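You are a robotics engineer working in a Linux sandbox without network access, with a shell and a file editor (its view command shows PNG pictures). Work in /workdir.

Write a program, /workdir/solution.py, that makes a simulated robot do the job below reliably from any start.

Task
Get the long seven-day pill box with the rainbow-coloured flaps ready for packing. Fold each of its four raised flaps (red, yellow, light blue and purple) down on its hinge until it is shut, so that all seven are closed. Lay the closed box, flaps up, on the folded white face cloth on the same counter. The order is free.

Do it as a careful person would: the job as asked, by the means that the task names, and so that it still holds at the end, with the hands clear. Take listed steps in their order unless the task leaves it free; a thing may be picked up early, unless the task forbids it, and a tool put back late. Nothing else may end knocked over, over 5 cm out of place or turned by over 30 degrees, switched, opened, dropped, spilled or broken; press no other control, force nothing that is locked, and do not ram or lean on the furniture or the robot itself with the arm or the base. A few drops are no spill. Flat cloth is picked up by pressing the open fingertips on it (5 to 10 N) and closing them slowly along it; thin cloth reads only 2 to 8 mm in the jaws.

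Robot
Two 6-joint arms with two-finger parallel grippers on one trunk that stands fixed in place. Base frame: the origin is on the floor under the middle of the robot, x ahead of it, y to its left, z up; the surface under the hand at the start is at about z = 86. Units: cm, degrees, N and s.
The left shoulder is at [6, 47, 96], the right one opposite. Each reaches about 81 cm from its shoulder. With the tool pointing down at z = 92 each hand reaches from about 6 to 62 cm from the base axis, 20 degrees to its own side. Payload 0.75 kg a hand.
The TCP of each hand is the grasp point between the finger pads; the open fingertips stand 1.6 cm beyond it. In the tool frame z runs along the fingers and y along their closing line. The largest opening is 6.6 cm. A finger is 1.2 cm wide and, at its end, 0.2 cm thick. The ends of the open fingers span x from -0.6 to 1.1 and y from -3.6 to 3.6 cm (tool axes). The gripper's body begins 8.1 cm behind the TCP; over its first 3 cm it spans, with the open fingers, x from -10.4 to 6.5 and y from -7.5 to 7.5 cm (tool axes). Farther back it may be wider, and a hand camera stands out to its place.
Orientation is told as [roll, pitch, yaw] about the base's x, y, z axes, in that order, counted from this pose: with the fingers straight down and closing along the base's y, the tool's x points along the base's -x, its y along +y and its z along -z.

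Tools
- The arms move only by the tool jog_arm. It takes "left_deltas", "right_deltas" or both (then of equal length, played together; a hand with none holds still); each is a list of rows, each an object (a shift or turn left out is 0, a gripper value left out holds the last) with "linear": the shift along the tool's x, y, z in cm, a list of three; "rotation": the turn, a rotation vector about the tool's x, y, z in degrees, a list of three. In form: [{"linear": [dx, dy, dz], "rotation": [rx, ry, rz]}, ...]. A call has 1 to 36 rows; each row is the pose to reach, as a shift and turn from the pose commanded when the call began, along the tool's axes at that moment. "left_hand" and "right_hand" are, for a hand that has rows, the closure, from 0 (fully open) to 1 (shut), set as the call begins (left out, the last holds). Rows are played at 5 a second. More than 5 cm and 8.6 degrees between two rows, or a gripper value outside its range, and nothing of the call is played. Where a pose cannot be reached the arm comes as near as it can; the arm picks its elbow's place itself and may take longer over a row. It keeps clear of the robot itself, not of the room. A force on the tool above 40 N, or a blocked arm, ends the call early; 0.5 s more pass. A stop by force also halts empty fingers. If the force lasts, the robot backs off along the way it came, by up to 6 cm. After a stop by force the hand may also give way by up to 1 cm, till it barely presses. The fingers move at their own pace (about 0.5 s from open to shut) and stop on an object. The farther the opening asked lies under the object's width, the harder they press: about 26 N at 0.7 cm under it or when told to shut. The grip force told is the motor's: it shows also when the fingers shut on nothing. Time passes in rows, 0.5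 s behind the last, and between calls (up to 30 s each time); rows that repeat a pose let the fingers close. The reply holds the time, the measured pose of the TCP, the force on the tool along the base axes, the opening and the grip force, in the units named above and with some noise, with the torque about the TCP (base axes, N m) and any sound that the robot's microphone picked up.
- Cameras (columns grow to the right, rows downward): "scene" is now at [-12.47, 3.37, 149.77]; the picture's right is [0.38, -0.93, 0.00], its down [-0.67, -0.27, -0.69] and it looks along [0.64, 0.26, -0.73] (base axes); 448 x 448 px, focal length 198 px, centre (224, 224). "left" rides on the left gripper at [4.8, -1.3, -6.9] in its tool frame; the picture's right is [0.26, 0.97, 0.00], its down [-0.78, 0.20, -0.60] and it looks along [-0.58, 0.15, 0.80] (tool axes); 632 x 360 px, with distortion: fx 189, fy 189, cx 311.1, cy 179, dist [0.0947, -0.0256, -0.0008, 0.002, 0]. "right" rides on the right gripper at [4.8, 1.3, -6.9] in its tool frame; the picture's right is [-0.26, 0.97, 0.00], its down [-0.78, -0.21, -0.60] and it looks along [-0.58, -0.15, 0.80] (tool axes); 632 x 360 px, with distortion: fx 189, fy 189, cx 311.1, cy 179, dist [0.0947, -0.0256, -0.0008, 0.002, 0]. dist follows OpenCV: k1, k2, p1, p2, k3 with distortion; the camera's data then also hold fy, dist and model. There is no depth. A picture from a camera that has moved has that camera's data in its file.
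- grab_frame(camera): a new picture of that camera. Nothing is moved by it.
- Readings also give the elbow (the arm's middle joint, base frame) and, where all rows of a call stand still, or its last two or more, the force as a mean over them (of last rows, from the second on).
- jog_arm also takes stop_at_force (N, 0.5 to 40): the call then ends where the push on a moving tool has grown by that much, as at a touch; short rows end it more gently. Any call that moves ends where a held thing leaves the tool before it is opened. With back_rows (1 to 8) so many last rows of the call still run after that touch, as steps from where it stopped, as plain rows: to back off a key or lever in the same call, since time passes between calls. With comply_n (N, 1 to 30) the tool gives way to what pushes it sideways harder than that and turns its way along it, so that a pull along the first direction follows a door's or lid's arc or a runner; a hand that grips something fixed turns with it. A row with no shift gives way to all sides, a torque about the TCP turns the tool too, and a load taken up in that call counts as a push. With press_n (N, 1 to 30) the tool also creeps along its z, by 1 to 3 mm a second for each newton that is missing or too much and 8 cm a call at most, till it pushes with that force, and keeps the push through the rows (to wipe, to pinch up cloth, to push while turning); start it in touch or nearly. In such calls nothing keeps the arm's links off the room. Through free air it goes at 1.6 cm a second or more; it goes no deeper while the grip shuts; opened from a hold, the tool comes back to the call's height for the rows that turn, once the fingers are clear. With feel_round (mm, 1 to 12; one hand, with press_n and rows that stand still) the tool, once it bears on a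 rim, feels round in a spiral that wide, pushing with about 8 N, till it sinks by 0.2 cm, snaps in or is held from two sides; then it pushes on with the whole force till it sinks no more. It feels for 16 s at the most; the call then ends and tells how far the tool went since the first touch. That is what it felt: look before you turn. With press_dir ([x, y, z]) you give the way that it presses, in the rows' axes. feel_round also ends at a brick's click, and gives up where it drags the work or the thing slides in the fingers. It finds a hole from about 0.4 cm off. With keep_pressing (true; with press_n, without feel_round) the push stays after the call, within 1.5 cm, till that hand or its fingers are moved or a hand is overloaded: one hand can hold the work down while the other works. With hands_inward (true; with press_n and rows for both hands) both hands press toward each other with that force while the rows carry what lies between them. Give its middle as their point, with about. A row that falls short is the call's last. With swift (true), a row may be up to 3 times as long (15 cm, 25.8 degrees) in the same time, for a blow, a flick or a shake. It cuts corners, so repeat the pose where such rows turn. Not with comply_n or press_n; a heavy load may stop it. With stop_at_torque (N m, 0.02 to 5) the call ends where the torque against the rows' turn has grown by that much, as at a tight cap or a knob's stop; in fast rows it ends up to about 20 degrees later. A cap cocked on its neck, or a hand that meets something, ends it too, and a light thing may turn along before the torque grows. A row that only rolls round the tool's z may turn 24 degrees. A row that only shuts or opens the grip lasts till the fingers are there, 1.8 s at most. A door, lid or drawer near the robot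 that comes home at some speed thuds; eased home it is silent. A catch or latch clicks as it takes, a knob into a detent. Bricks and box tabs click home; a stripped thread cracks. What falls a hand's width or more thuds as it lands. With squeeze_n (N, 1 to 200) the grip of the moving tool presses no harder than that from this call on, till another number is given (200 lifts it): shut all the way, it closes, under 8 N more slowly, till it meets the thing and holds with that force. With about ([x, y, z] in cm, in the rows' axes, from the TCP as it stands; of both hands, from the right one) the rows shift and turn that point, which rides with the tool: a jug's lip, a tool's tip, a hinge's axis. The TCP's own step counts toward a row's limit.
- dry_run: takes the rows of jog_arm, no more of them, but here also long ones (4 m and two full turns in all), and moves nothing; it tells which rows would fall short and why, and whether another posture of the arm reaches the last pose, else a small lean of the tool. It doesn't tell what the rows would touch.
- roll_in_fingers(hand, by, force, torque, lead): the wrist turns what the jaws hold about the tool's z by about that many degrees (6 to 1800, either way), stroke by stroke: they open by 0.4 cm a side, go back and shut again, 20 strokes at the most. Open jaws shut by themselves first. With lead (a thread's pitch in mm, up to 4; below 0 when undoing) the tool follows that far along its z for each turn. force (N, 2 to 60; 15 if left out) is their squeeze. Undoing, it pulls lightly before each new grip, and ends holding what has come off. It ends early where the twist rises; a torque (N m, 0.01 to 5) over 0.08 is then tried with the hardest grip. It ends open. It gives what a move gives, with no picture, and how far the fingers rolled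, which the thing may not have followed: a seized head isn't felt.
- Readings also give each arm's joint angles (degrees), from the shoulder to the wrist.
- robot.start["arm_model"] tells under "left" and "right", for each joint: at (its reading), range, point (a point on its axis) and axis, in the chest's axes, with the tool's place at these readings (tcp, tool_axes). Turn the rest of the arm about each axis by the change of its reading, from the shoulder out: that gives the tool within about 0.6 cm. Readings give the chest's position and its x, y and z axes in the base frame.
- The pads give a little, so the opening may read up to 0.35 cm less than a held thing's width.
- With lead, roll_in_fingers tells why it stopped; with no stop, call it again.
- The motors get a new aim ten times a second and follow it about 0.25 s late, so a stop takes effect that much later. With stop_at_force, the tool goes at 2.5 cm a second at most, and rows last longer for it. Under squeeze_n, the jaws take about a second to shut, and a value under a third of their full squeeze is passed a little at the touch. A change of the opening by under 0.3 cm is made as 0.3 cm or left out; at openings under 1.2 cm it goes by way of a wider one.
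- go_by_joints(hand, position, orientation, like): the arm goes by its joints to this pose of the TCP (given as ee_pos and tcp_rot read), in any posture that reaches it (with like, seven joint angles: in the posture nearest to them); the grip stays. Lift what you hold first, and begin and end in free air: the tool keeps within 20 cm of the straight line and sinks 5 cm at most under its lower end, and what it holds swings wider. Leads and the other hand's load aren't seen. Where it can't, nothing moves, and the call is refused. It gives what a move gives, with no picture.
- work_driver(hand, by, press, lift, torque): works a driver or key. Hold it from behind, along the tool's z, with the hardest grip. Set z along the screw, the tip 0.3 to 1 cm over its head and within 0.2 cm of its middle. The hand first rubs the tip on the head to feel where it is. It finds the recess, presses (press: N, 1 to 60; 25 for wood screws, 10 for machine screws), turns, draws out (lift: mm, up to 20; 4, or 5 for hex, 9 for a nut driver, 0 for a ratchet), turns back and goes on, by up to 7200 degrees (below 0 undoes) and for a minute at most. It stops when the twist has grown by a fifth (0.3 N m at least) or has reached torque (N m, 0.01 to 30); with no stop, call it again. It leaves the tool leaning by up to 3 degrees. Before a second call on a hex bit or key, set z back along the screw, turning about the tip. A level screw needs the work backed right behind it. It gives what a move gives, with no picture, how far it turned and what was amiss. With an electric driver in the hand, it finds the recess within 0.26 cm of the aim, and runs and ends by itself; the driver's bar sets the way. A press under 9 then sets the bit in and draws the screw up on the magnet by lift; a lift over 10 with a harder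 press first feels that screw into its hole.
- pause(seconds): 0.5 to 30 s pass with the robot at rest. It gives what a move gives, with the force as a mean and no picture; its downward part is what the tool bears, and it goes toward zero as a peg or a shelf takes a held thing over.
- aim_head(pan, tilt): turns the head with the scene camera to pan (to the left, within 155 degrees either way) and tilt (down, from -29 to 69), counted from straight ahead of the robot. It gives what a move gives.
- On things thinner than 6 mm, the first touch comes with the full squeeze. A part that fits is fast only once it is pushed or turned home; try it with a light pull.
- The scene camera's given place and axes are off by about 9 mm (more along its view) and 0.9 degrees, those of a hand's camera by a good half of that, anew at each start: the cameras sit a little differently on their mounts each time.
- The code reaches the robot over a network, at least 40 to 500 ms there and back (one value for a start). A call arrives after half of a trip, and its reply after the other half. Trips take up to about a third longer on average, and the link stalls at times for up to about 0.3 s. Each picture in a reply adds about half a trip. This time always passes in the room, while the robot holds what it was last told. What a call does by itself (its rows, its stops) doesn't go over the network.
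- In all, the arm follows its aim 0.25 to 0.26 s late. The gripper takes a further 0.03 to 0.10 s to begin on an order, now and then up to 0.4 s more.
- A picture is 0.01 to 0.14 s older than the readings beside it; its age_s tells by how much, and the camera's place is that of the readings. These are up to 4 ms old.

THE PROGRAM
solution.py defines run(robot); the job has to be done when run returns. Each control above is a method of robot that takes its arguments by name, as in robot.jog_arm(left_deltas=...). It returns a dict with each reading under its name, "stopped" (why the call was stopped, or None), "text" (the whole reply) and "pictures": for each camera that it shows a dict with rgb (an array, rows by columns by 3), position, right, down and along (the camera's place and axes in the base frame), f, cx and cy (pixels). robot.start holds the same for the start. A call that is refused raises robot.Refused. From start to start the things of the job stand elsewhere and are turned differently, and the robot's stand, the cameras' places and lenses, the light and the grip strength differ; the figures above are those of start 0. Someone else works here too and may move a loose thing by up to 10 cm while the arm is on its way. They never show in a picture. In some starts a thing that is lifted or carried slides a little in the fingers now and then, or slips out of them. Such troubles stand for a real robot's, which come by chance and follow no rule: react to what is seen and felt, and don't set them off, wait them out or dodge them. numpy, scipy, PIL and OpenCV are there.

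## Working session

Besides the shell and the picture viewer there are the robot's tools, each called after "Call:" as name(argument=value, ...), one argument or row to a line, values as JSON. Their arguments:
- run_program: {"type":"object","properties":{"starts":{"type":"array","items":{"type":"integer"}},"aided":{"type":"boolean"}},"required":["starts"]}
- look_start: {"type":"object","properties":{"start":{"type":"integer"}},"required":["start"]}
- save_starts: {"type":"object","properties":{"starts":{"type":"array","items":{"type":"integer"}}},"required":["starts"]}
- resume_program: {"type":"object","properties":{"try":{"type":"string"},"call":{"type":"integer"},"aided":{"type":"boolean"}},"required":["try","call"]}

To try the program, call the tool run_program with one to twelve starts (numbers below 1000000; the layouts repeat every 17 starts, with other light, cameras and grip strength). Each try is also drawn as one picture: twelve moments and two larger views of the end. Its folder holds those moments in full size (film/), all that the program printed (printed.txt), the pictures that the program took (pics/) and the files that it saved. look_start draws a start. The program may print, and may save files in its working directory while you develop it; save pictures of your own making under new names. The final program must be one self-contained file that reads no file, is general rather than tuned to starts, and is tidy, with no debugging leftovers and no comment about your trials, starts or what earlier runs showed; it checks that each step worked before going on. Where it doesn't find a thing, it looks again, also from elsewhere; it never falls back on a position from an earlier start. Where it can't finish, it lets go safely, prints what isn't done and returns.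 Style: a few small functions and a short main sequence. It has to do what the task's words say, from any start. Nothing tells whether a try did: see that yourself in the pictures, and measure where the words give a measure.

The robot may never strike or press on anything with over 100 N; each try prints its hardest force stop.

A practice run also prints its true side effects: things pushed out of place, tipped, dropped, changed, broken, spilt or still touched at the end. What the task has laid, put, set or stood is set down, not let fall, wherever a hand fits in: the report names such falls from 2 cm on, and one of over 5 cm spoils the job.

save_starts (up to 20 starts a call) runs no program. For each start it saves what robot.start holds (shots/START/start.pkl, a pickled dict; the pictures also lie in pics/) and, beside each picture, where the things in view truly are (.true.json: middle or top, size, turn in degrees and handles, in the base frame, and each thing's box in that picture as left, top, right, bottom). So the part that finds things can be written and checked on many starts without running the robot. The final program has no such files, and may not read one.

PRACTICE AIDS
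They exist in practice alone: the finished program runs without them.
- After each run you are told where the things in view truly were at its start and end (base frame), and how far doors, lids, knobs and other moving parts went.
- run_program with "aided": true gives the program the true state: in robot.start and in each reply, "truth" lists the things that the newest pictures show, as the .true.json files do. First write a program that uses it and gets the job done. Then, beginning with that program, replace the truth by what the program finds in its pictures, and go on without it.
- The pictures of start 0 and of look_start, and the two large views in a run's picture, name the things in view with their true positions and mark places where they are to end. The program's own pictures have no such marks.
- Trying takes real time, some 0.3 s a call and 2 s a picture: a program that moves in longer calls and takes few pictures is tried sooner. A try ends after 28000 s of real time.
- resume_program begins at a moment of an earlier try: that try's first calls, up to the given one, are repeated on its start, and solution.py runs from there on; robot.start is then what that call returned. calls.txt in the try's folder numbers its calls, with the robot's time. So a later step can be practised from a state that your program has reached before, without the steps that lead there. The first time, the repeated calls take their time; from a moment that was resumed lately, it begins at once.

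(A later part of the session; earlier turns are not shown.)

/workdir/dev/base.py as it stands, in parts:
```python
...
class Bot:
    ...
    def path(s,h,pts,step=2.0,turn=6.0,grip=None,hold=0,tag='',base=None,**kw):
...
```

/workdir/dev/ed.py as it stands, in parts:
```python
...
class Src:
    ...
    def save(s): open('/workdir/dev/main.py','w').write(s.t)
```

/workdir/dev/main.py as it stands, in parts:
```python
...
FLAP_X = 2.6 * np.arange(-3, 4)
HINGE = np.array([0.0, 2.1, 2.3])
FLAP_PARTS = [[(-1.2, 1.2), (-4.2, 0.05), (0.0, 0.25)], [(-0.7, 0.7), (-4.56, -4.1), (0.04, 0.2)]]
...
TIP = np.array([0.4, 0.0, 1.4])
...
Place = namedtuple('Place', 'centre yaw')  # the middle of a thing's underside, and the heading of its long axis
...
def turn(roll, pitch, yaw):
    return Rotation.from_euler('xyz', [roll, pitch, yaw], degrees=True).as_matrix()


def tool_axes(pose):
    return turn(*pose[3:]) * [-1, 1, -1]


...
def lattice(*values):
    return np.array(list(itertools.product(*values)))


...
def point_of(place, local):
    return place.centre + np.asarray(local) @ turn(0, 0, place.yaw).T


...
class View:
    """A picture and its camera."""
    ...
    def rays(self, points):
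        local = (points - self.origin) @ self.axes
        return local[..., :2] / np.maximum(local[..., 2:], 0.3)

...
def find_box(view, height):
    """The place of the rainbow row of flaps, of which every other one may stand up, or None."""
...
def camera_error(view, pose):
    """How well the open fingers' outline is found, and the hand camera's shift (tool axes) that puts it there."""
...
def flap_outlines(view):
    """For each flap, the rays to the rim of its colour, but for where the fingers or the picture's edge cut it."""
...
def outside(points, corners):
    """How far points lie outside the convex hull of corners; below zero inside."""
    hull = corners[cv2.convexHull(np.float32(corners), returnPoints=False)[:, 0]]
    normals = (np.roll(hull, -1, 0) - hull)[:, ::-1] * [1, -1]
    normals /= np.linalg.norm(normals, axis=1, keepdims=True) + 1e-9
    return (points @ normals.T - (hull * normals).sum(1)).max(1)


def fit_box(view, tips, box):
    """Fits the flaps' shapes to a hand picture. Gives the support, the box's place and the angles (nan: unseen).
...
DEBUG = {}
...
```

View /workdir/runs/009_start110/film.png

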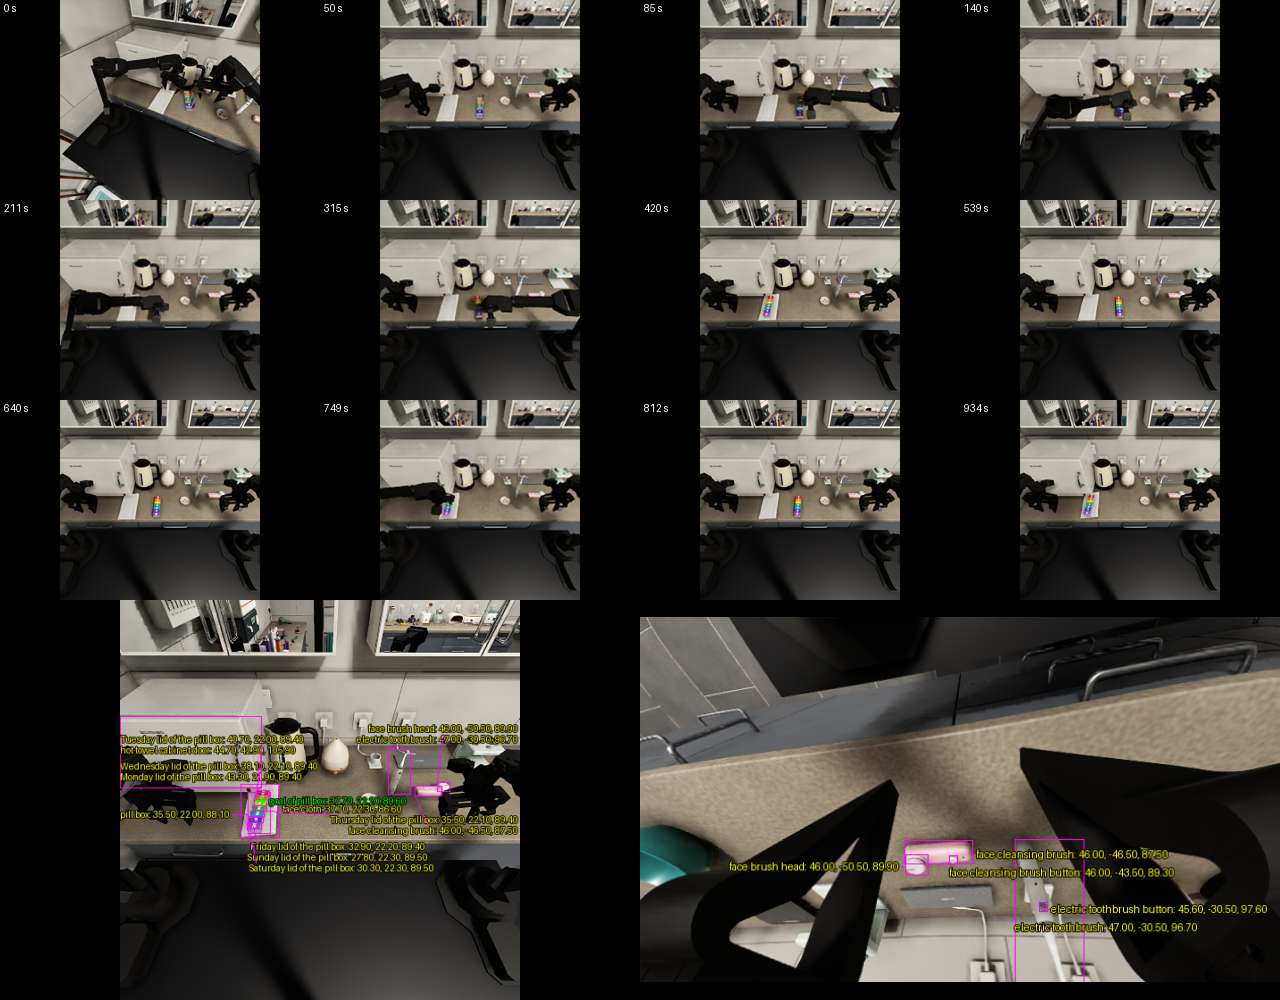

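```bash
cd /workdir && cat > dev/t20.py <<'E'
import pickle, sys, numpy as np
np.set_printoptions(precision=1, suppress=True, linewidth=200)
log = pickle.load(open('runs/009_start110/log.pkl','rb'))
for i,(n,kw,r) in enumerate(log):
    if 70<=i<=104 or 128<=i<=136:
        side = 'left' if 'left_deltas' in kw or kw.get('camera')=='left' or kw.get('hand')=='left' else 'right'
        print(i, n, side, len(kw.get(side+'_deltas',[])), kw.get(side+'_hand',''), np.array(r.get(side+'_ee_pos',[])), np.array(r.get(side+'_tcp_rot',[])), r.get(side+'_width'), np.array(r.get(side+'_wrist_force',[])), (r.get('stopped') or '')[:30])
E
python dev/t20.py; cat dev/mont.py; ls runs/009_start110/pics | head -30
```

```text
70 jog_arm left 6 1.0 [30.  -2.7 87.9] [  -0.1   19.9 -171.2] 4.35 [-1.7  2.4  3.7] 
71 jog_arm left 6  [29.9 -2.4 90.3] [  -2.3   19.5 -171.9] 4.32 [-4.8 12.4 -5.7] 
72 jog_arm left 17  [27.4 21.8 91.5] [ -1.5  19.2 178.6] 4.32 [  5.8 -12.3  -1.6] 
73 jog_arm left 6  [29.  22.3 89.2] [ -0.6  19.5 178.9] 4.32 [-7.5  9.   0.5] 
74 jog_arm left 2  [29.3 22.  88.8] [ -0.1  19.8 179. ] 4.32 [-3.5  2.6  6.3] 
75 jog_arm left 1  [29.5 21.9 88.7] [ -0.2  19.8 178.9] 4.24 [-8.6 10.3  3.7] 
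76 jog_arm left 6 0.0 [29.6 21.9 88.7] [ -0.3  19.6 179. ] 6.59 [-3.8  2.3  4.1] 
77 jog_arm left 6  [29.4 22.1 96.2] [ -1.7  18.6 178.7] 6.59 [ 1.2  0.5 -8.6] 
78 jog_arm left 2 0.0 [29.4 21.7 98.2] [ -1.2  28.6 178.6] 6.59 [  6.7 -11.1   1.6] 
79 grab_frame left 0  [] [] None [] 
80 jog_arm left 1 0.0 [29.2 20.1 98.5] [ -0.3  29.3 179. ] 6.59 [-3.8 10.9 -3.6] 
81 grab_frame left 0  [] [] None [] 
82 jog_arm left 24 0.0 [ 20.3  32.5 103. ] [  0.    1.1 -49.2] 6.59 [ 6.6 -9.1  3. ] 
83 jog_arm left 7 0.0 [ 20.4  37.9 103.1] [ 0.2  0.5 -0.7] 6.59 [ 8.  -6.   5.3] 
84 go_by_joints left 0  [ 20.4  37.9 103.1] [ 0.4  0.6 -0.4] 6.59 [ 2.6 -4.3 -1.6] 
85 aim_head right 0  [ 20.6 -38.  103.2] [-0.4  0.8  0. ] 6.56 [7.6 3.5 4.8] 
86 grab_frame right 0  [] [] None [] 
87 jog_arm left 24 0.0 [ 19.5  21.9 103. ] [  -0.7   -0.2 -166.6] 6.59 [-4.4 10.  -5. ] 
88 jog_arm left 6 0.0 [29.3 20.2 97.9] [  0.1  19.5 178.9] 6.59 [ 0.  -1.7  6.3] 
89 grab_frame left 0  [] [] None [] 
90 jog_arm left 5  [29.4 21.  93.3] [  -0.1   19.5 -179.8] 6.59 [ 0.  -1.2  6.7] 
91 jog_arm left 1 0.0 [29.4 21.  93.2] [  -0.1   19.6 -179.8] 6.59 [ 0.3 -2.5  6.9] 
92 grab_frame left 0  [] [] None [] 
93 jog_arm left 1  [29.5 21.9 92.1] [  -0.4   19.7 -179.5] 6.59 [ 0.8 -2.9  5.7] 
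94 jog_arm left 2  [29.5 21.9 89.5] [  -0.1   19.9 -179.4] 6.59 [-0.2 -1.6  7. ] 
95 jog_arm left 6 1.0 [29.5 22.  89.3] [  -0.1   19.7 -179.2] 4.48 [-0.5  1.6  0.4] 
96 jog_arm left 6  [29.4 22.2 92. ] [  -1.9   18.7 -179.9] 4.48 [  1.8   0.8 -10. ] 
97 jog_arm left 15  [28.6  1.2 92.7] [ -0.7  19.8 179.9] 4.48 [-4.9 18.  -2.8] 
98 jog_arm left 9  [30.   0.9 88.3] [ -0.4  19.9 179.6] 4.48 [-7.9 14.5  4.1] 
99 jog_arm left 2  [30.2  0.7 88.2] [  0.1  20.1 179.7] 4.48 [-8.7 14.6 11.7] 
100 jog_arm left 1  [30.4  0.6 88.1] [  0.4  20.2 179.8] 4.51 [-11.1  16.1  14.8] 
101 jog_arm left 1  [30.6  0.5 88. ] [  0.9  20.3 179.9] 4.48 [-7.4  7.4 16.6] 
102 jog_arm left 6 0.0 [30.8  0.7 88.1] [  0.3  20.2 179.8] 5.97 [ 2.5 -9.2  2.5] stopped in row 1 (left hand): 
103 jog_arm left 6 0.0 [30.8  0.8 88.1] [  0.2  20.2 179.8] 6.56 [-2.6  9.1 -1.7] 
104 jog_arm left 6  [30.8  0.9 95.1] [ -1.6  19.6 179.4] 6.56 [-0.1  0.1 -8.2] 
128 jog_arm right 1 0.0 [39.5 -0.8 96.3] [-14.1  21.2 175.8] 6.59 [-12.9 -19.9  -5. ] 
129 grab_frame right 0  [] [] None [] 
130 jog_arm right 6 1.0 [41.9 -5.7 95.8] [  0.7  20.7 179.1] 3.05 [-13.1 -18.5  -4.9] 
131 jog_arm right 19  [42.6  1.  90. ] [-18.4  22.8 178.7] 0.0 [ 3.7  6.9 20.4] 
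132 jog_arm right 5  [42.1  0.2 93.3] [ -13.3   19.7 -179.8] 0.0 [-0.8 -0.8 -9.7] 
133 jog_arm right 6 0.0 [42.2  0.1 93.7] [-13.2  19.7 180. ] 6.59 [-1.1 -2.9 -8.1] 
134 jog_arm right 3  [42.1  0.  96.7] [-13.2  19.6 179.8] 6.59 [-1.2 -0.5 -8.7] 
135 jog_arm right 24 0.0 [ 20.1 -26.1 104.5] [-0.7 -2.3 69.8] 6.59 [ 6.8 11.5  5. ] 
136 jog_arm right 10 0.0 [ 20.4 -37.9 104.3] [ 2.2 -1.3  0.4] 6.59 [9.4 7.1 5.3] 
import sys,glob
from PIL import Image,ImageDraw
def mont(files,out,cols=2,scale=1.0):
    ims=[Image.open(f).convert('RGB') for f in files]
    w=int(max(i.width for i in ims)*scale);h=int(max(i.height for i in ims)*scale)
    im=Image.new('RGB',(w*cols,h*((len(ims)+cols-1)//cols)))
    for k,(i,f) in enumerate(zip(ims,files)):
        i=i.resize((int(i.width*scale),int(i.height*scale)),Image.LANCZOS)
        ImageDraw.Draw(i).text((3,3),'/'.join(f.split('/')[-3:]),fill=(255,0,255))
        im.paste(i,(w*(k%cols),h*(k//cols)))
    im.save(out)
if __name__=='__main__': mont(sys.argv[4:],sys.argv[1],int(sys.argv[2]),float(sys.argv[3]))
000_left.json
000_left.png
000_right.json
000_right.png
000_scene.json
000_scene.png
007_scene.json
007_scene.png
011_left.json
011_left.png
015_left.json
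015_left.png
036_scene.json
036_scene.png
040_right.json
040_right.png
043_right.json
043_right.png
050_right.json
050_right.png
057_right.json
057_right.png
063_right.json
063_right.png
070_right.json
070_right.png
076_scene.json
076_scene.png
080_left.json
080_left.png
```

```bash
cd /workdir && python - <<'E'
import pickle, numpy as np
log = pickle.load(open('runs/009_start110/log.pkl','rb'))
for i in (102,131,132):
    print(i, log[i][2]['text'][:900]); print()
E
python dev/mont.py /tmp/m.png 2 1.0 runs/009_start110/pics/080_left.png runs/009_start110/pics/082_left.png; grep -c . runs/009_start110/notes.txt; grep pressed runs/009_start110/notes.txt | head -12
```

```text
102 clock: 211.7
left_ee_pos: [30.8, 0.69, 88.06]
left_tcp_rot: [0.3, 20.2, 179.8]
left_wrist_force: [2.5, -9.2, 2.5]
left_mean force: [-9.43, 10.67, 17.37]
left_ft_torque: [0.27, 0.13, 0.1]
left_width: 5.97
left_gripper_force: 0.1
left_joint angles: [68.8, 33.5, 0.0, 77.8, -21.2, 62.3, -102.7]
left_elbow: [13.81, 26.91, 117.71]
right_ee_pos: [20.57, -37.97, 103.14]
right_tcp_rot: [-0.4, 0.9, -0.1]
right_wrist_force: [2.2, 2.7, 3.9]
right_mean force: [7.47, 4.12, 5.14]
right_ft_torque: [-0.26, 0.27, -0.04]
right_width: 6.56
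right_gripper_force: 0.0
right_joint angles: [31.6, -35.4, 0.0, 126.9, 0.2, 89.5, 31.7]
right_elbow: [-4.69, -53.61, 123.89]
left joints allow a turn about the tool's z of: [70.0, -270.0]
chest position: [0.01, -0.01, 96.0]
chest axes: [[1.0, 0.0, 0.0], [0.0, 1.0, 0.0], [0.0, 0.0, 1.0]]
head pan, tilt: [0.1, 50.0]
stops so far: 1, the hardest at 46 N
stopped in row 1 (lef

131 clock: 281.9
left_ee_pos: [20.33, 38.04, 103.29]
left_tcp_rot: [-0.3, 0.0, 0.0]
left_wrist_force: [-2.0, 2.9, -2.5]
left_ft_torque: [-0.28, -0.22, -0.03]
left_width: 6.56
left_gripper_force: 0.0
left_joint angles: [31.7, -36.7, 0.0, 127.3, 0.3, 89.2, 31.7]
left_elbow: [-5.2, 53.89, 123.59]
right_ee_pos: [42.61, 1.0, 89.98]
right_tcp_rot: [-18.4, 22.8, 178.7]
right_wrist_force: [3.7, 6.9, 20.4]
right_ft_torque: [-0.43, 0.23, -0.06]
right_width: 0.0
right_gripper_force: 14.4
right_joint angles: [55.2, 36.1, 0.0, 72.0, -11.0, 44.4, -121.3]
right_elbow: [18.78, -28.5, 116.69]
right joints allow a turn about the tool's z of: [290.0, -50.0]
chest position: [-0.03, -0.03, 96.0]
chest axes: [[1.0, 0.0, 0.0004], [0.0, 1.0, 0.0002], [-0.0004, -0.0002, 1.0]]
head pan, tilt: [0.1, 50.0]
stops so far: 1, the hardest at 46 N

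132 clock: 283.6
left_ee_pos: [20.33, 38.04, 103.29]
left_tcp_rot: [-0.3, 0.0, 0.0]
left_wrist_force: [-1.7, 4.4, -1.6]
left_ft_torque: [-0.23, -0.19, -0.03]
left_width: 6.56
left_gripper_force: 0.1
left_joint angles: [31.7, -36.7, 0.0, 127.3, 0.3, 89.2, 31.7]
left_elbow: [-5.2, 53.89, 123.59]
right_ee_pos: [42.1, 0.18, 93.31]
right_tcp_rot: [-13.3, 19.7, -179.8]
right_wrist_force: [-0.8, -0.8, -9.7]
right_ft_torque: [0.25, -0.25, 0.05]
right_width: 0.0
right_gripper_force: 14.7
right_joint angles: [55.2, 35.6, 0.0, 64.6, -9.3, 57.8, -124.0]
right_elbow: [18.7, -28.71, 116.91]
right joints allow a turn about the tool's z of: [300.0, -50.0]
chest position: [0.01, -0.01, 96.0]
chest axes: [[1.0, 0.0, 0.0], [0.0, 1.0, 0.0], [0.0, 0.0, 1.0]]
head pan, tilt: [0.1, 50.0]
stops so far: 1, the hardest at 46 N

148
pressed 6 [ 7.8 -0.8  3. ] [-2.8 -1.  19.9]
pressed 4 [ 2.5 -0.7  2.7] [-2.   0.4 19.4]
pressed 2 [-2.8 -0.7  2.7] [ 0.3  1.6 18. ]
pressed 0 [-7.9 -0.7  2.6] [ 1.3  3.  17.7]
pressed 6 [ 7.6 -0.8  2.7] [-1.4  5.9 22.1]
pressed 4 [ 2.4 -0.8  2.8] [-1.1  1.6 20.8]
pressed 2 [-2.8 -0.8  2.7] [ 0.5  3.8 20.4]
pressed 0 [-8.3 -0.8  2.7] [ 3.7  6.9 20.4]
pressed 6 [ 7.7 -0.8  2.7] [-1.4  1.1 20.5]
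pressed 4 [ 2.5 -0.8  2.8] [ 0.   3.3 19.6]
pressed 2 [-2.7 -0.7  2.7] [-0.4  0.4 17.8]
pressed 0 [-8.  -0.5  2.7] [ 2.5  4.8 19.2]Traceback (most recent call last):
  File "/workdir/dev/mont.py", line 12, in <module>
    if __name__=='__main__': mont(sys.argv[4:],sys.argv[1],int(sys.argv[2]),float(sys.argv[3]))
                             ~~~~^^^^^^^^^^^^^^^^^^^^^^^^^^^^^^^^^^^^^^^^^^^^^^^^^^^^^^^^^^^^^^
  File "/workdir/dev/mont.py", line 4, in mont
    ims=[Image.open(f).convert('RGB') for f in files]
         ~~~~~~~~~~^^^
    fp = builtins.open(filename, "rb")
FileNotFoundError: [Errno 2] No such file or directory: 'runs/009_start110/pics/082_left.png'
```

View /tmp/m.png

```text
The path /tmp/m.png does not exist. Please provide a valid path.
```

```bash
cd /workdir && python - <<'E'
import pickle, numpy as np
log = pickle.load(open('runs/009_start110/log.pkl','rb'))
for i in (102,132):
    print(i, log[i][2]['text'][880:]); print()
print(log[132][1])
from PIL import Image
a=np.hstack([log[i][2]['pictures']['left']['rgb'] for i in (79,81)])
Image.fromarray(a).save('/tmp/m.png')
E
```

```text
102 topped in row 1 (left hand): the force on the tool passed its limit at 46 N (the readings are from after the stop); the commanded pose is now the measured one

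132 

{'right_deltas': [{'linear': [0.648069406609531, -0.4089556019825418, -1.5544014254087986], 'rotation': [-0.2079999999999975, 1.7743361429755552e-15, 7.762041174931064e-16]}, {'linear': [1.296138813219062, -0.8179111369845333, -3.1087844004041703], 'rotation': [-0.41599999999999665, 5.085737419104727e-15, -1.1727735293001038e-16]}, {'linear': [1.9442082198285813, -1.2268665380263033, -4.663148925350841], 'rotation': [-0.6239999999999971, 4.491998865597082e-15, -4.999009566548745e-16]}, {'linear': [2.592277626438112, -1.6358217381299558, -6.217495000856721], 'rotation': [-0.8319999999999981, 1.5838099984527008e-15, -3.60017691165499e-16]}, {'linear': [3.240347033047643, -2.0447766703202337, -7.771822627772831], 'rotation': [-1.039999999999996, 3.3951532479846065e-15, 3.901388183629435e-16]}]}
```

View /tmp/m.png

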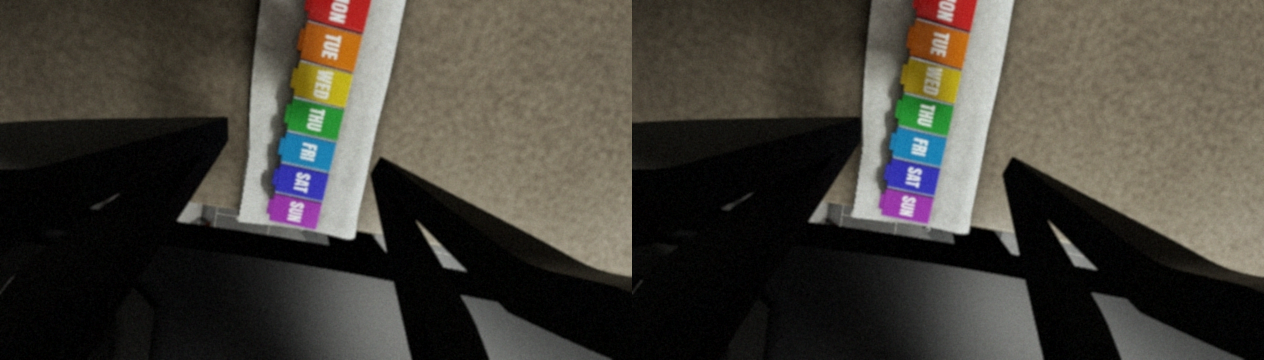

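```bash
cd /workdir && cat > dev/t21.py <<'E'
import pickle, sys, numpy as np
sys.path.insert(0,'dev')
from main import *
np.set_printoptions(precision=1, suppress=True, linewidth=200)
def trace(run, side, lo, hi, show=True):
    log = pickle.load(open(f'runs/{run}/log.pkl','rb'))
    r=log[0][2]; p=np.array(r[side+'_ee_pos'],float); R=tool_axes(np.r_[p,r[side+'_tcp_rot']]); out=[]
    for i,(n,kw,r) in enumerate(log):
        if n=='go_by_joints' and kw['hand']==side:
            p=np.array(kw['position']); R=tool_axes(np.zeros(6))
        elif n=='jog_arm' and side+'_deltas' in kw:
            row=kw[side+'_deltas'][-1]
            p=p+R@row['linear']; R=R@Rotation.from_rotvec(row['rotation'],degrees=True).as_matrix()
        else: continue
        m=np.array(r[side+'_ee_pos']); Rm=tool_axes(np.r_[m,r[side+'_tcp_rot']])
        e=Rotation.from_matrix(Rm@R.T).as_rotvec(degrees=True)
        out.append((i,m-p,e))
        if show and lo<=i<=hi: print(i,n[:3],len(kw.get(side+'_deltas',[])),r['clock'],'cmd',p,'err',m-p,e,np.array(r[side+'_wrist_force']),np.array(r[side+'_joint angles']))
        if r.get('stopped'): p,R=m,Rm
    return out
if __name__=='__main__': trace(sys.argv[1],sys.argv[2],int(sys.argv[3]),int(sys.argv[4]))
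E
python dev/t21.py 009_start110 right 105 142; echo;  python dev/t21.py 009_start110 right 50 60
```

```text
110 jog 24 232.1 cmd [ 19.6 -10.2 103.4] err [ 0.3 -0.3 -0.6] [-0.8  0.8 -0.6] [ -5.3 -15.9  -7.3] [ 68.9   7.    0.   87.3   0.3  86.7 -94. ]
111 jog 9 234.6 cmd [35.1  0.1 97.1] err [-0.3 -0.3 -1. ] [-1.1  1.5 -0.3] [ -9.3 -17.7  -1.6] [  62.8   25.4    0.    76.7  -14.7   57.2 -111.2]
113 jog 3 238.0 cmd [28.7  1.  97.3] err [ 0.4  0.1 -2.1] [-1.9  1.2 -0. ] [ 7.1 17.9 -0.1] [ 70.9  25.4   0.   78.4 -20.5  60.5 -95.5]
115 jog 7 242.3 cmd [25.4 -4.6 96.7] err [ 0.3  0.  -2. ] [-2.2  1.1 -0.1] [ 6.9 19.1 -1.3] [ 74.   23.    0.   82.4 -22.1  75.4 -91.5]
116 jog 19 246.8 cmd [26.4  1.6 88.5] err [0.3 0.4 1.3] [ 0.9 -0.5 -0. ] [-1.4  5.9 22.1] [ 74.1  26.2   0.   89.3 -26.9  45.7 -84.2]
117 jog 5 248.4 cmd [26.4  1.2 97.1] err [ 0.1 -0.2 -3.2] [-2.9  1.1  0.1] [-0.2  0.6 -9.8] [ 74.   24.1   0.   83.2 -22.1  57.9 -91.2]
118 jog 3 249.7 cmd [32.2 -0.2 97.2] err [-0.2 -0.1 -1.3] [-1.3  0.9  0.2] [ -6.9 -16.7  -3.7] [ 66.9  24.    0.   79.5 -19.3  58.7 -99.7]
120 jog 6 254.5 cmd [30.8 -5.4 96.7] err [ 0.2  0.1 -1.7] [-1.6  1.1 -0.2] [ 5.4 11.9  0.8] [ 67.4  24.    0.   80.2 -21.9  72.9 -99.5]
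121 jog 18 258.8 cmd [31.6  0.9 88.5] err [0.3 0.4 1.4] [ 1.1 -0.4  0.2] [-1.1  1.6 20.8] [ 67.2  27.5   0.   87.  -22.6  43.  -95.4]
122 jog 5 260.4 cmd [31.6  0.5 97.1] err [ 0.1 -0.2 -3.4] [-3.   1.8 -0.2] [ 0.2 -0.6 -9.8] [  67.2   25.9    0.    80.3  -18.6   56.2 -101. ]
123 jog 2 261.5 cmd [35.9 -0.5 97.1] err [-0.1 -0.1 -1.1] [-0.6  0.8  0.2] [-10.  -19.3  -4.3] [  62.3   26.     0.    76.2  -16.7   57.4 -107.2]
125 jog 6 265.8 cmd [36.3 -5.7 96.8] err [-0.1  0.  -0.9] [-0.7  1.1 -0.1] [ -9.2 -16.7  -3.5] [  61.2   26.1    0.    74.9  -20.5   71.8 -109.1]
126 jog 19 270.3 cmd [36.8  0.5 88.6] err [0.2 0.3 1.4] [ 1.  -0.4  0.1] [ 0.5  3.8 20.4] [  61.    30.7    0.    81.5  -17.1   42.7 -107.8]
127 jog 5 272.0 cmd [36.8  0.2 97.2] err [-0.1 -0.4 -3.4] [-3.1  2.1  0.1] [ -0.2  -0.8 -10.3] [  60.9   29.     0.    75.   -14.3   56.1 -112.3]
128 jog 1 273.3 cmd [39.6 -0.5 97.2] err [-0.1 -0.3 -1. ] [-0.8  0.9  0. ] [-12.9 -19.9  -5. ] [  57.9   29.1    0.    70.5  -13.3   58.3 -115.8]
130 jog 6 277.5 cmd [42.  -5.6 96.8] err [-0.1 -0.1 -1. ] [-0.6  1.3 -0.1] [-13.1 -18.5  -4.9] [  55.2   31.9    0.    65.5  -18.5   72.2 -119.7]
131 jog 19 281.9 cmd [42.2  0.6 88.6] err [0.4 0.4 1.4] [ 0.9 -0.8  0.1] [ 3.7  6.9 20.4] [  55.2   36.1    0.    72.   -11.    44.4 -121.3]
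132 jog 5 283.6 cmd [42.2  0.3 97.3] err [-0.1 -0.1 -4. ] [-2.9  2.3  0.2] [-0.8 -0.8 -9.7] [  55.2   35.6    0.    64.6   -9.3   57.8 -124. ]
133 jog 6 285.8 cmd [42.2  0.3 97.3] err [ 0.1 -0.1 -3.6] [-3.   2.3 -0.1] [-1.1 -2.9 -8.1] [  55.1   35.6    0.    63.9   -9.4   58.7 -123.8]
134 jog 3 287.1 cmd [ 42.    0.1 100.6] err [ 0.1 -0.1 -3.9] [-2.9  2.4 -0.3] [-1.2 -0.5 -8.7] [  55.1   34.4    0.    60.1   -8.9   63.6 -124.6]
135 jog 24 292.6 cmd [ 19.8 -26.4 105.1] err [ 0.4  0.3 -0.6] [-1.   0.8  0.6] [ 6.8 11.5  5. ] [ 56.  -21.6   0.  114.7  -0.1  84.6 -13.8]
136 jog 10 295.2 cmd [ 20.  -38.3 104.6] err [ 0.4  0.4 -0.3] [-0.7  1.   0.6] [9.4 7.1 5.3] [ 30.6 -37.9   0.  126.2   1.3  89.5  30.2]
137 go_ 0 296.1 cmd [ 20.4 -38.  103.4] err [-0.  -0.   0.2] [ 0.7 -0.2  0.1] [ 0.  -1.6  6.4] [ 31.4 -36.8   0.  126.8   0.5  89.5  31.3]
140 jog 24 304.3 cmd [ 19.6 -11.2 103.4] err [-0.1 -0.3 -0.4] [-0.7  0.2 -0.7] [ -4.6 -14.5  -7.5] [ 69.2   4.6   0.   90.1  -0.1  86.  -93.7]
141 jog 10 307.0 cmd [36.2 -0.8 97.1] err [-0.4 -0.4 -0.8] [-1.4  1.  -0.2] [ -9.1 -16.4  -1.7] [  60.3   23.8    0.    79.   -11.    54.5 -122.1]

50 jog 7 106.9 cmd [41.6 -7.1 97. ] err [-0.3 -0.1 -0.7] [-0.5  0.6  0.2] [-12.9 -17.6  -4.3] [  54.8   27.3    0.    72.3  -18.6   68.5 -122.1]
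51 jog 19 111.3 cmd [41.4 -0.8 88.8] err [0.1 0.2 1.3] [ 0.8 -0.8  0.2] [ 1.3  3.  17.7] [  54.7   32.1    0.    78.9   -9.3   41.1 -125.1]
52 jog 5 113.1 cmd [41.4 -1.2 97.4] err [-0.3 -0.1 -3.5] [-2.6  2.1  0.2] [-1.4 -0.8 -8.8] [  54.7   31.     0.    71.4   -8.    54.8 -127.2]
53 jog 2 114.2 cmd [35.6 -1.8 97.4] err [ 0.2 -0.1 -2.5] [-2.5  1.7 -0.3] [10.8 20.2  2. ] [  60.2   24.2    0.    80.6  -12.2   54.2 -119.1]
55 jog 24 121.6 cmd [ 20.2 -28.4 103.4] err [ 0.2  0.4 -0.5] [-0.6  0.7  0.6] [ 7.8 12.1  3.3] [ 52.6 -22.    0.  118.2   0.1  84.9  -3.9]
56 jog 8 123.9 cmd [ 20.4 -38.  103.4] err [ 0.2  0.1 -0.2] [-0.3  0.7  0.5] [9.  7.5 5. ] [ 31.9 -35.3   0.  126.7   0.1  89.4  31.4]
57 go_ 0 124.8 cmd [ 20.4 -38.  103.4] err [ 0.2  0.  -0.2] [-0.4  0.8  0.1] [9.6 7.8 5.6] [ 31.7 -35.4   0.  126.9   0.1  89.5  31.5]
```

```bash
cd /workdir && python - <<'E'
import pickle, glob, collections, re
c=collections.Counter()
for f in sorted(glob.glob('runs/00[689]*/log.pkl')):
    log=pickle.load(open(f,'rb'))
    keys=set()
    for n,kw,r in log:
        keys|=set(r)
        for l in r.get('text','').split('\n'):
            if not re.match(r'(left|right|chest|clock|head)',l): c[re.sub(r'[\d.]+','#',l)[:140]]+=1
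print(keys)
for k,v in c.most_common(30): print(v,k)
E
for d in runs/009_*; do echo $d; grep '^set\|^carried\|^gripped' $d/notes.txt | head -6 | tr '\n' ' ' ; echo; done
```

```text
{'right_mean force', 'right_joint angles', 'right_wrist_force', 'right_tcp_rot', 'left_ee_pos', 'text', 'right_ee_pos', "left joints allow a turn about the tool's z of", 'right_width', 'left_wrist_force', 'right_gripper_force', 'arm_model', 'pictures', 'right_ft_torque', 'left_joint angles', 'chest axes', 'left_width', 'left_tcp_rot', 'head pan, tilt', 'right_elbow', 'chest position', 'left_elbow', 'clock', 'taken', 'left_mean force', 'stopped', 'left_ft_torque', "right joints allow a turn about the tool's z of", 'left_gripper_force'}
346 taken
272 stops so far: #, the hardest at # N
2 stopped in row # (left hand): the force on the tool passed its limit at # N (the readings are from after the stop); the commanded pose is no
runs/009_start103
gripped 0.3 4.3 12.5 carried [ 0.   0.4 -2.3 -2.9 -0.9 -0.5] 4.2 set [-0.1 -0.1 -0.4 -0.9 -0.3 -0.5] 4.2 [-7.  21.6 -0.1] gripped 0.3 4.3 12.0 carried [-0.2  0.1 -1.  -1.5 -1.1 -0.4] 4.2 set [-0.   0.1 -0.4 -0.7 -0.6  0. ] 4.2 [-6.8 12.2 -2.9] 
runs/009_start105
gripped 0.1 4.3 12.0 carried [-0.  -0.5 -0.9  0.8 -0.5 -0.1] 4.2 set [ 0.1  0.3 -0.1 -0.9  0.5  0. ] 4.2 [ 2.3 13.1 18.5] gripped 0.3 4.3 12.0 carried [-0.3  0.1 -1.1 -1.7 -1.4 -0.3] 4.2 set [-0.2  0.1 -0.3 -0.5 -0.4 -0.5] 4.2 [-1.7  0.1  5.9] 
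runs/009_start106
gripped 0.4 4.5 12.5 carried [-0.  -0.5 -2.6  2.8 -1.5 -0.5] 4.5 set [-0.1  0.1 -0.3  0.3  0.   0. ] 4.3 [1.5 3.1 6.5] gripped 0.0 4.4 11.6 carried [-0.2  0.1 -1.2 -2.1 -1.1 -0.8] 4.3 set [-0.1  0.1 -0.  -0.4 -0.1 -0.1] 4.3 [-2.2  0.6 10.6] 
runs/009_start107
gripped 0.1 4.2 12.2 carried [-0.1  0.6 -1.9 -2.2 -1.  -0.9] 4.2 set [-0.  -0.3  0.1  0.6  0.2  0. ] 4.2 [-5.7  2.6 18. ] gripped 0.2 4.2 11.9 carried [-0.2 -0.  -0.9 -1.9 -0.9 -0.9] 4.2 set [-0.2  0.2 -0.2 -0.5 -0.2 -0.4] 4.2 [-0.7  0.1  6.8] 
runs/009_start109
gripped 0.1 4.2 12.4 carried [ 0.1 -0.5 -0.7  0.9 -0.3  0.6] 4.2 set [-0.1 -0.  -0.1  0.3  0.   0.2] 4.2 [ -8.7 -23.    7.7] gripped 0.1 4.4 12.4 carried [-0.2  0.1 -1.3 -1.9 -0.9 -0.9] 4.3 set [-0.1  0.2 -0.2 -0.3 -0.2  0. ] 4.3 [-5.7  8.   7.9] 
runs/009_start110
gripped 0.3 4.2 11.8 carried [ 0.   0.4 -2.7 -3.1 -0.9 -0.8] 4.2 set [-0.1 -0.  -0.  -0.4 -0.2 -0.3] 4.2 [-10.   21.3   9.1] gripped 0.3 4.3 12.1 carried [-0.2  0.  -0.8 -1.5 -0.8 -0.4] 4.3 set [-0.   0.1 -0.3 -0.2 -0.2 -0.1] 4.2 [-8.6 10.3  3.7] 
runs/009_start113
gripped 0.2 4.3 11.5 carried [-0.1  0.5 -0.8 -0.8 -0.7 -0.1] 4.2 set [-0.3  0.  -0.1 -0.3 -0.1 -0.4] 4.2 [-1.7  0.4  9.2] gripped 0.1 4.3 11.5 carried [-0.3  0.1 -1.3 -1.6 -1.2 -0.4] 4.2 set [-0.2  0.1 -0.1 -0.2 -0.1  0. ] 4.2 [-5.   2.9  8.7] 
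runs/009_start115
gripped 0.3 4.2 12.0 carried [-0.1 -0.5 -0.7 -0.9  0.6  0.2] 4.2 set [-0.1 -0.2 -0.5 -0.7  0.6 -0.1] 4.2 [-10.9 -14.7  -1.4] gripped 0.4 4.4 13.1 carried [-0.2  0.  -1.1 -1.3 -1.1 -0.4] 4.4 set [ 0.  -0.  -0.   0.1  0.1 -0.2] 4.3 [-3.4  2.9  7.4] 
```

```bash
cd /workdir && cat > dev/t22.py <<'E'
import pickle, sys, glob, numpy as np
sys.path.insert(0,'dev')
from main import *
from multiprocessing import Pool
def one(f):
    log=pickle.load(open(f,'rb')); out=[]; last=log[0][2]; cal={}
    for side in ('left','right'):
        p=np.r_[last[side+'_ee_pos'],last[side+'_tcp_rot']].astype(float); p[:3]+=tool_axes(p)@TIP
        cal[side]=camera_error(View(last['pictures'][side]),p)
    for i,(n,kw,r) in enumerate(log[:200]):
        if 'left_ee_pos' in r: last=r
        if n=='grab_frame' and kw['camera']!='scene':
            side=kw['camera']; pic=r['pictures'][side]
            p=np.r_[last[side+'_ee_pos'],last[side+'_tcp_rot']].astype(float); p[:3]+=tool_axes(p)@TIP
            cal[side]=max(cal[side],camera_error(View(pic),p),key=lambda c:c[0])
            view=View(pic,tool_axes(p)@cal[side][1])
            z=87. if p[1]>14 else 86.
            g=find_box(view,z)
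            if not g: continue
            s,box,ang=fit_box(view,p[:3],g); x=DEBUG['fit'][0]; tips=p[:3]
            outl=flap_outlines(view)
            def misfit(x, flap, angle, rays):
                parts = [HINGE + [FLAP_X[flap], 0, 0] + lattice(*part) @ turn(-angle, 0, 0).T for part in FLAP_PARTS]
                parts = [tips + (point_of(Place(x[:3], x[3]), part) - tips) @ turn(x[4], x[5], 0).T for part in parts]
                return view.f * np.min([outside(rays, view.rays(part)) for part in parts], 0) + 0.8
            curves=np.array([[(1/(1+(misfit(x,k,a,outl[k])/1.5)**2)).sum() for a in range(0,126,2)] for k in range(7)])
            out.append((f,i,side,p,ang,curves))
    return out
if __name__=='__main__':
    with Pool(8) as P: res=sum(P.map(one,sorted(glob.glob('runs/00[689]*/log.pkl'))),[])
    pickle.dump(res,open('/tmp/curves.pkl','wb'))
E
nproc; time python dev/t22.py; python - <<'E'
import pickle, numpy as np
res=pickle.load(open('/tmp/curves.pkl','rb'))
np.set_printoptions(precision=2, suppress=True, linewidth=200)
for name,sel in (('fold',lambda p:abs(p[3])>8),('cloth',lambda p:abs(p[3])<8 and p[4]>26),('pick',lambda p:abs(p[3])<8 and p[4]<=26)):
    R=[];A=[]
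    for f,i,side,p,ang,c in res:
        if not sel(p): continue
        for k in range(7):
            if ang[k]<45: R.append(c[k]/c[k].max()); A.append(ang[k])
    R=np.array(R);A=np.array(A)
    print(name,len(A),'angle pct 90,99,100',np.percentile(A,[90,99,100]))
    print('  ratio at 0: min,1,5%',np.percentile(R[:,0],[0,1,5]),' best of 0..6',np.percentile(R[:,:4].max(1),[0,1,5]))
    for a in (10,16,20,30,44): print('  ratio at',a,'50,90,100%',np.percentile(R[:,a//2],[50,90,100]))
    U=np.array([c[k]/c[k].max() for f,i,side,p,ang,c in res if sel(p) for k in range(7) if ang[k]>=45] or [np.zeros(63)])
    print('  raised',len(U),'ratio at 0..6',np.percentile(U[:,:4].max(1),[50,90,100]))
E
```

```text
2
fold 520 angle pct 90,99,100 [ 2.   25.62 34.  ]
  ratio at 0: min,1,5% [0.41 0.64 0.97]  best of 0..6 [0.46 0.7  1.  ]
  ratio at 10 50,90,100% [0.78 0.91 1.  ]
  ratio at 16 50,90,100% [0.67 0.86 0.98]
  ratio at 20 50,90,100% [0.6  0.82 0.98]
  ratio at 30 50,90,100% [0.46 0.73 1.  ]
  ratio at 44 50,90,100% [0.32 0.59 0.91]
  raised 171 ratio at 0..6 [0.38 0.57 0.76]
cloth 140 angle pct 90,99,100 [ 6. 14. 18.]
  ratio at 0: min,1,5% [0.9  0.9  0.95]  best of 0..6 [0.97 0.97 0.99]
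  ratio at 10 50,90,100% [0.78 0.99 1.  ]
  ratio at 16 50,90,100% [0.63 0.94 1.  ]
  ratio at 20 50,90,100% [0.56 0.87 1.  ]
  ratio at 30 50,90,100% [0.4  0.69 0.83]
  ratio at 44 50,90,100% [0.27 0.49 0.61]
  raised 1 ratio at 0..6 [0. 0. 0.]
pick 314 angle pct 90,99,100 [ 2.    9.74 12.  ]
  ratio at 0: min,1,5% [0.47 0.91 0.95]  best of 0..6 [0.99 0.99 1.  ]
  ratio at 10 50,90,100% [0.71 0.91 1.  ]
  ratio at 16 50,90,100% [0.59 0.83 0.99]
  ratio at 20 50,90,100% [0.52 0.75 0.98]
  ratio at 30 50,90,100% [0.4  0.61 0.81]
  ratio at 44 50,90,100% [0.29 0.45 0.72]
  raised 180 ratio at 0..6 [0.32 0.54 0.64]
real	3m0.338s
user	5m38.313s
sys	0m2.095s
```

```bash
cd /workdir && python - <<'E'
import pickle, numpy as np
from PIL import Image
res=pickle.load(open('/tmp/curves.pkl','rb'))
np.set_printoptions(precision=0, suppress=True, linewidth=200)
ims=[]
for f,i,side,p,ang,c in res:
    bad=[k for k in range(7) if (ang[k]<75 and c[k,:6].max()<0.9*c[k].max()) or (ang[k]>45 and p[4]>26)]
    if bad:
        print(f,i,side,p,ang,bad,c.max(1))
        ims.append(pickle.load(open(f,'rb'))[i][2]['pictures'][side]['rgb'])
ims=ims[:6]+[ims[0]*0]*(6-len(ims))
Image.fromarray(np.vstack([np.hstack(ims[k:k+2]) for k in (0,2,4)])).save('/tmp/m.png')
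E
```

```text
runs/008_start111/log.pkl 29 left [ 40.   1.  95.  14.  21. 176.] [ 98.  nan  32.   0. 102.   0. 102.] [2] [21. 12. 66. 63. 30. 73. 38.]
runs/008_start111/log.pkl 31 left [ 34.  -0.  94.  13.  21. 177.] [92.  0. 34.  0. nan nan nan] [2] [30. 79. 94. 88.  3.  0.  0.]
runs/008_start111/log.pkl 36 left [ 35.   0.  95.  14.  22. 178.] [  0.   0.  34.   2. 102.   0.  nan] [2] [56. 68. 76. 82. 37. 39.  0.]
runs/008_start111/log.pkl 41 left [ 37.  -0.  95.  14.  21. 176.] [  0.   0.  30.   0. 100.   0.  nan] [2] [36. 58. 74. 76. 39. 75.  0.]
runs/008_start112/log.pkl 29 right [ 34.  -1.  95. -14.  21. 179.] [100.   0.  84.   0.  68.   0.  96.] [4] [27. 76. 52. 52. 48. 50. 18.]
runs/008_start112/log.pkl 31 right [ 29.  -1.  93. -12.  21. 180.] [ nan  nan  nan   0.  72.   0. 100.] [4] [ 0.  0. 10. 59. 67. 69. 24.]
runs/008_start112/log.pkl 36 right [ 32.  -1.  95. -14.  22. 179.] [nan  0. 84.  0. 70.  0.  0.] [4] [ 0. 78. 54. 60. 54. 52. 52.]
runs/008_start114/log.pkl 29 right [ 39.  -1.  95. -14.  21. 174.] [102.   2. 102.   0.  24.   0.  68.] [4, 6] [36. 80. 41. 54. 63. 46. 28.]
runs/008_start114/log.pkl 31 right [  33.   -1.   94.  -12.   21. -178.] [nan nan nan  0. 26.  0. 70.] [4, 6] [ 0.  0. 14. 66. 69. 65. 54.]
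runs/008_start114/log.pkl 36 right [  37.   -0.   95.  -14.   22. -178.] [ nan   0. 102.   0.  26.   0.   0.] [4] [ 0. 80. 61. 53. 66. 58. 47.]
```

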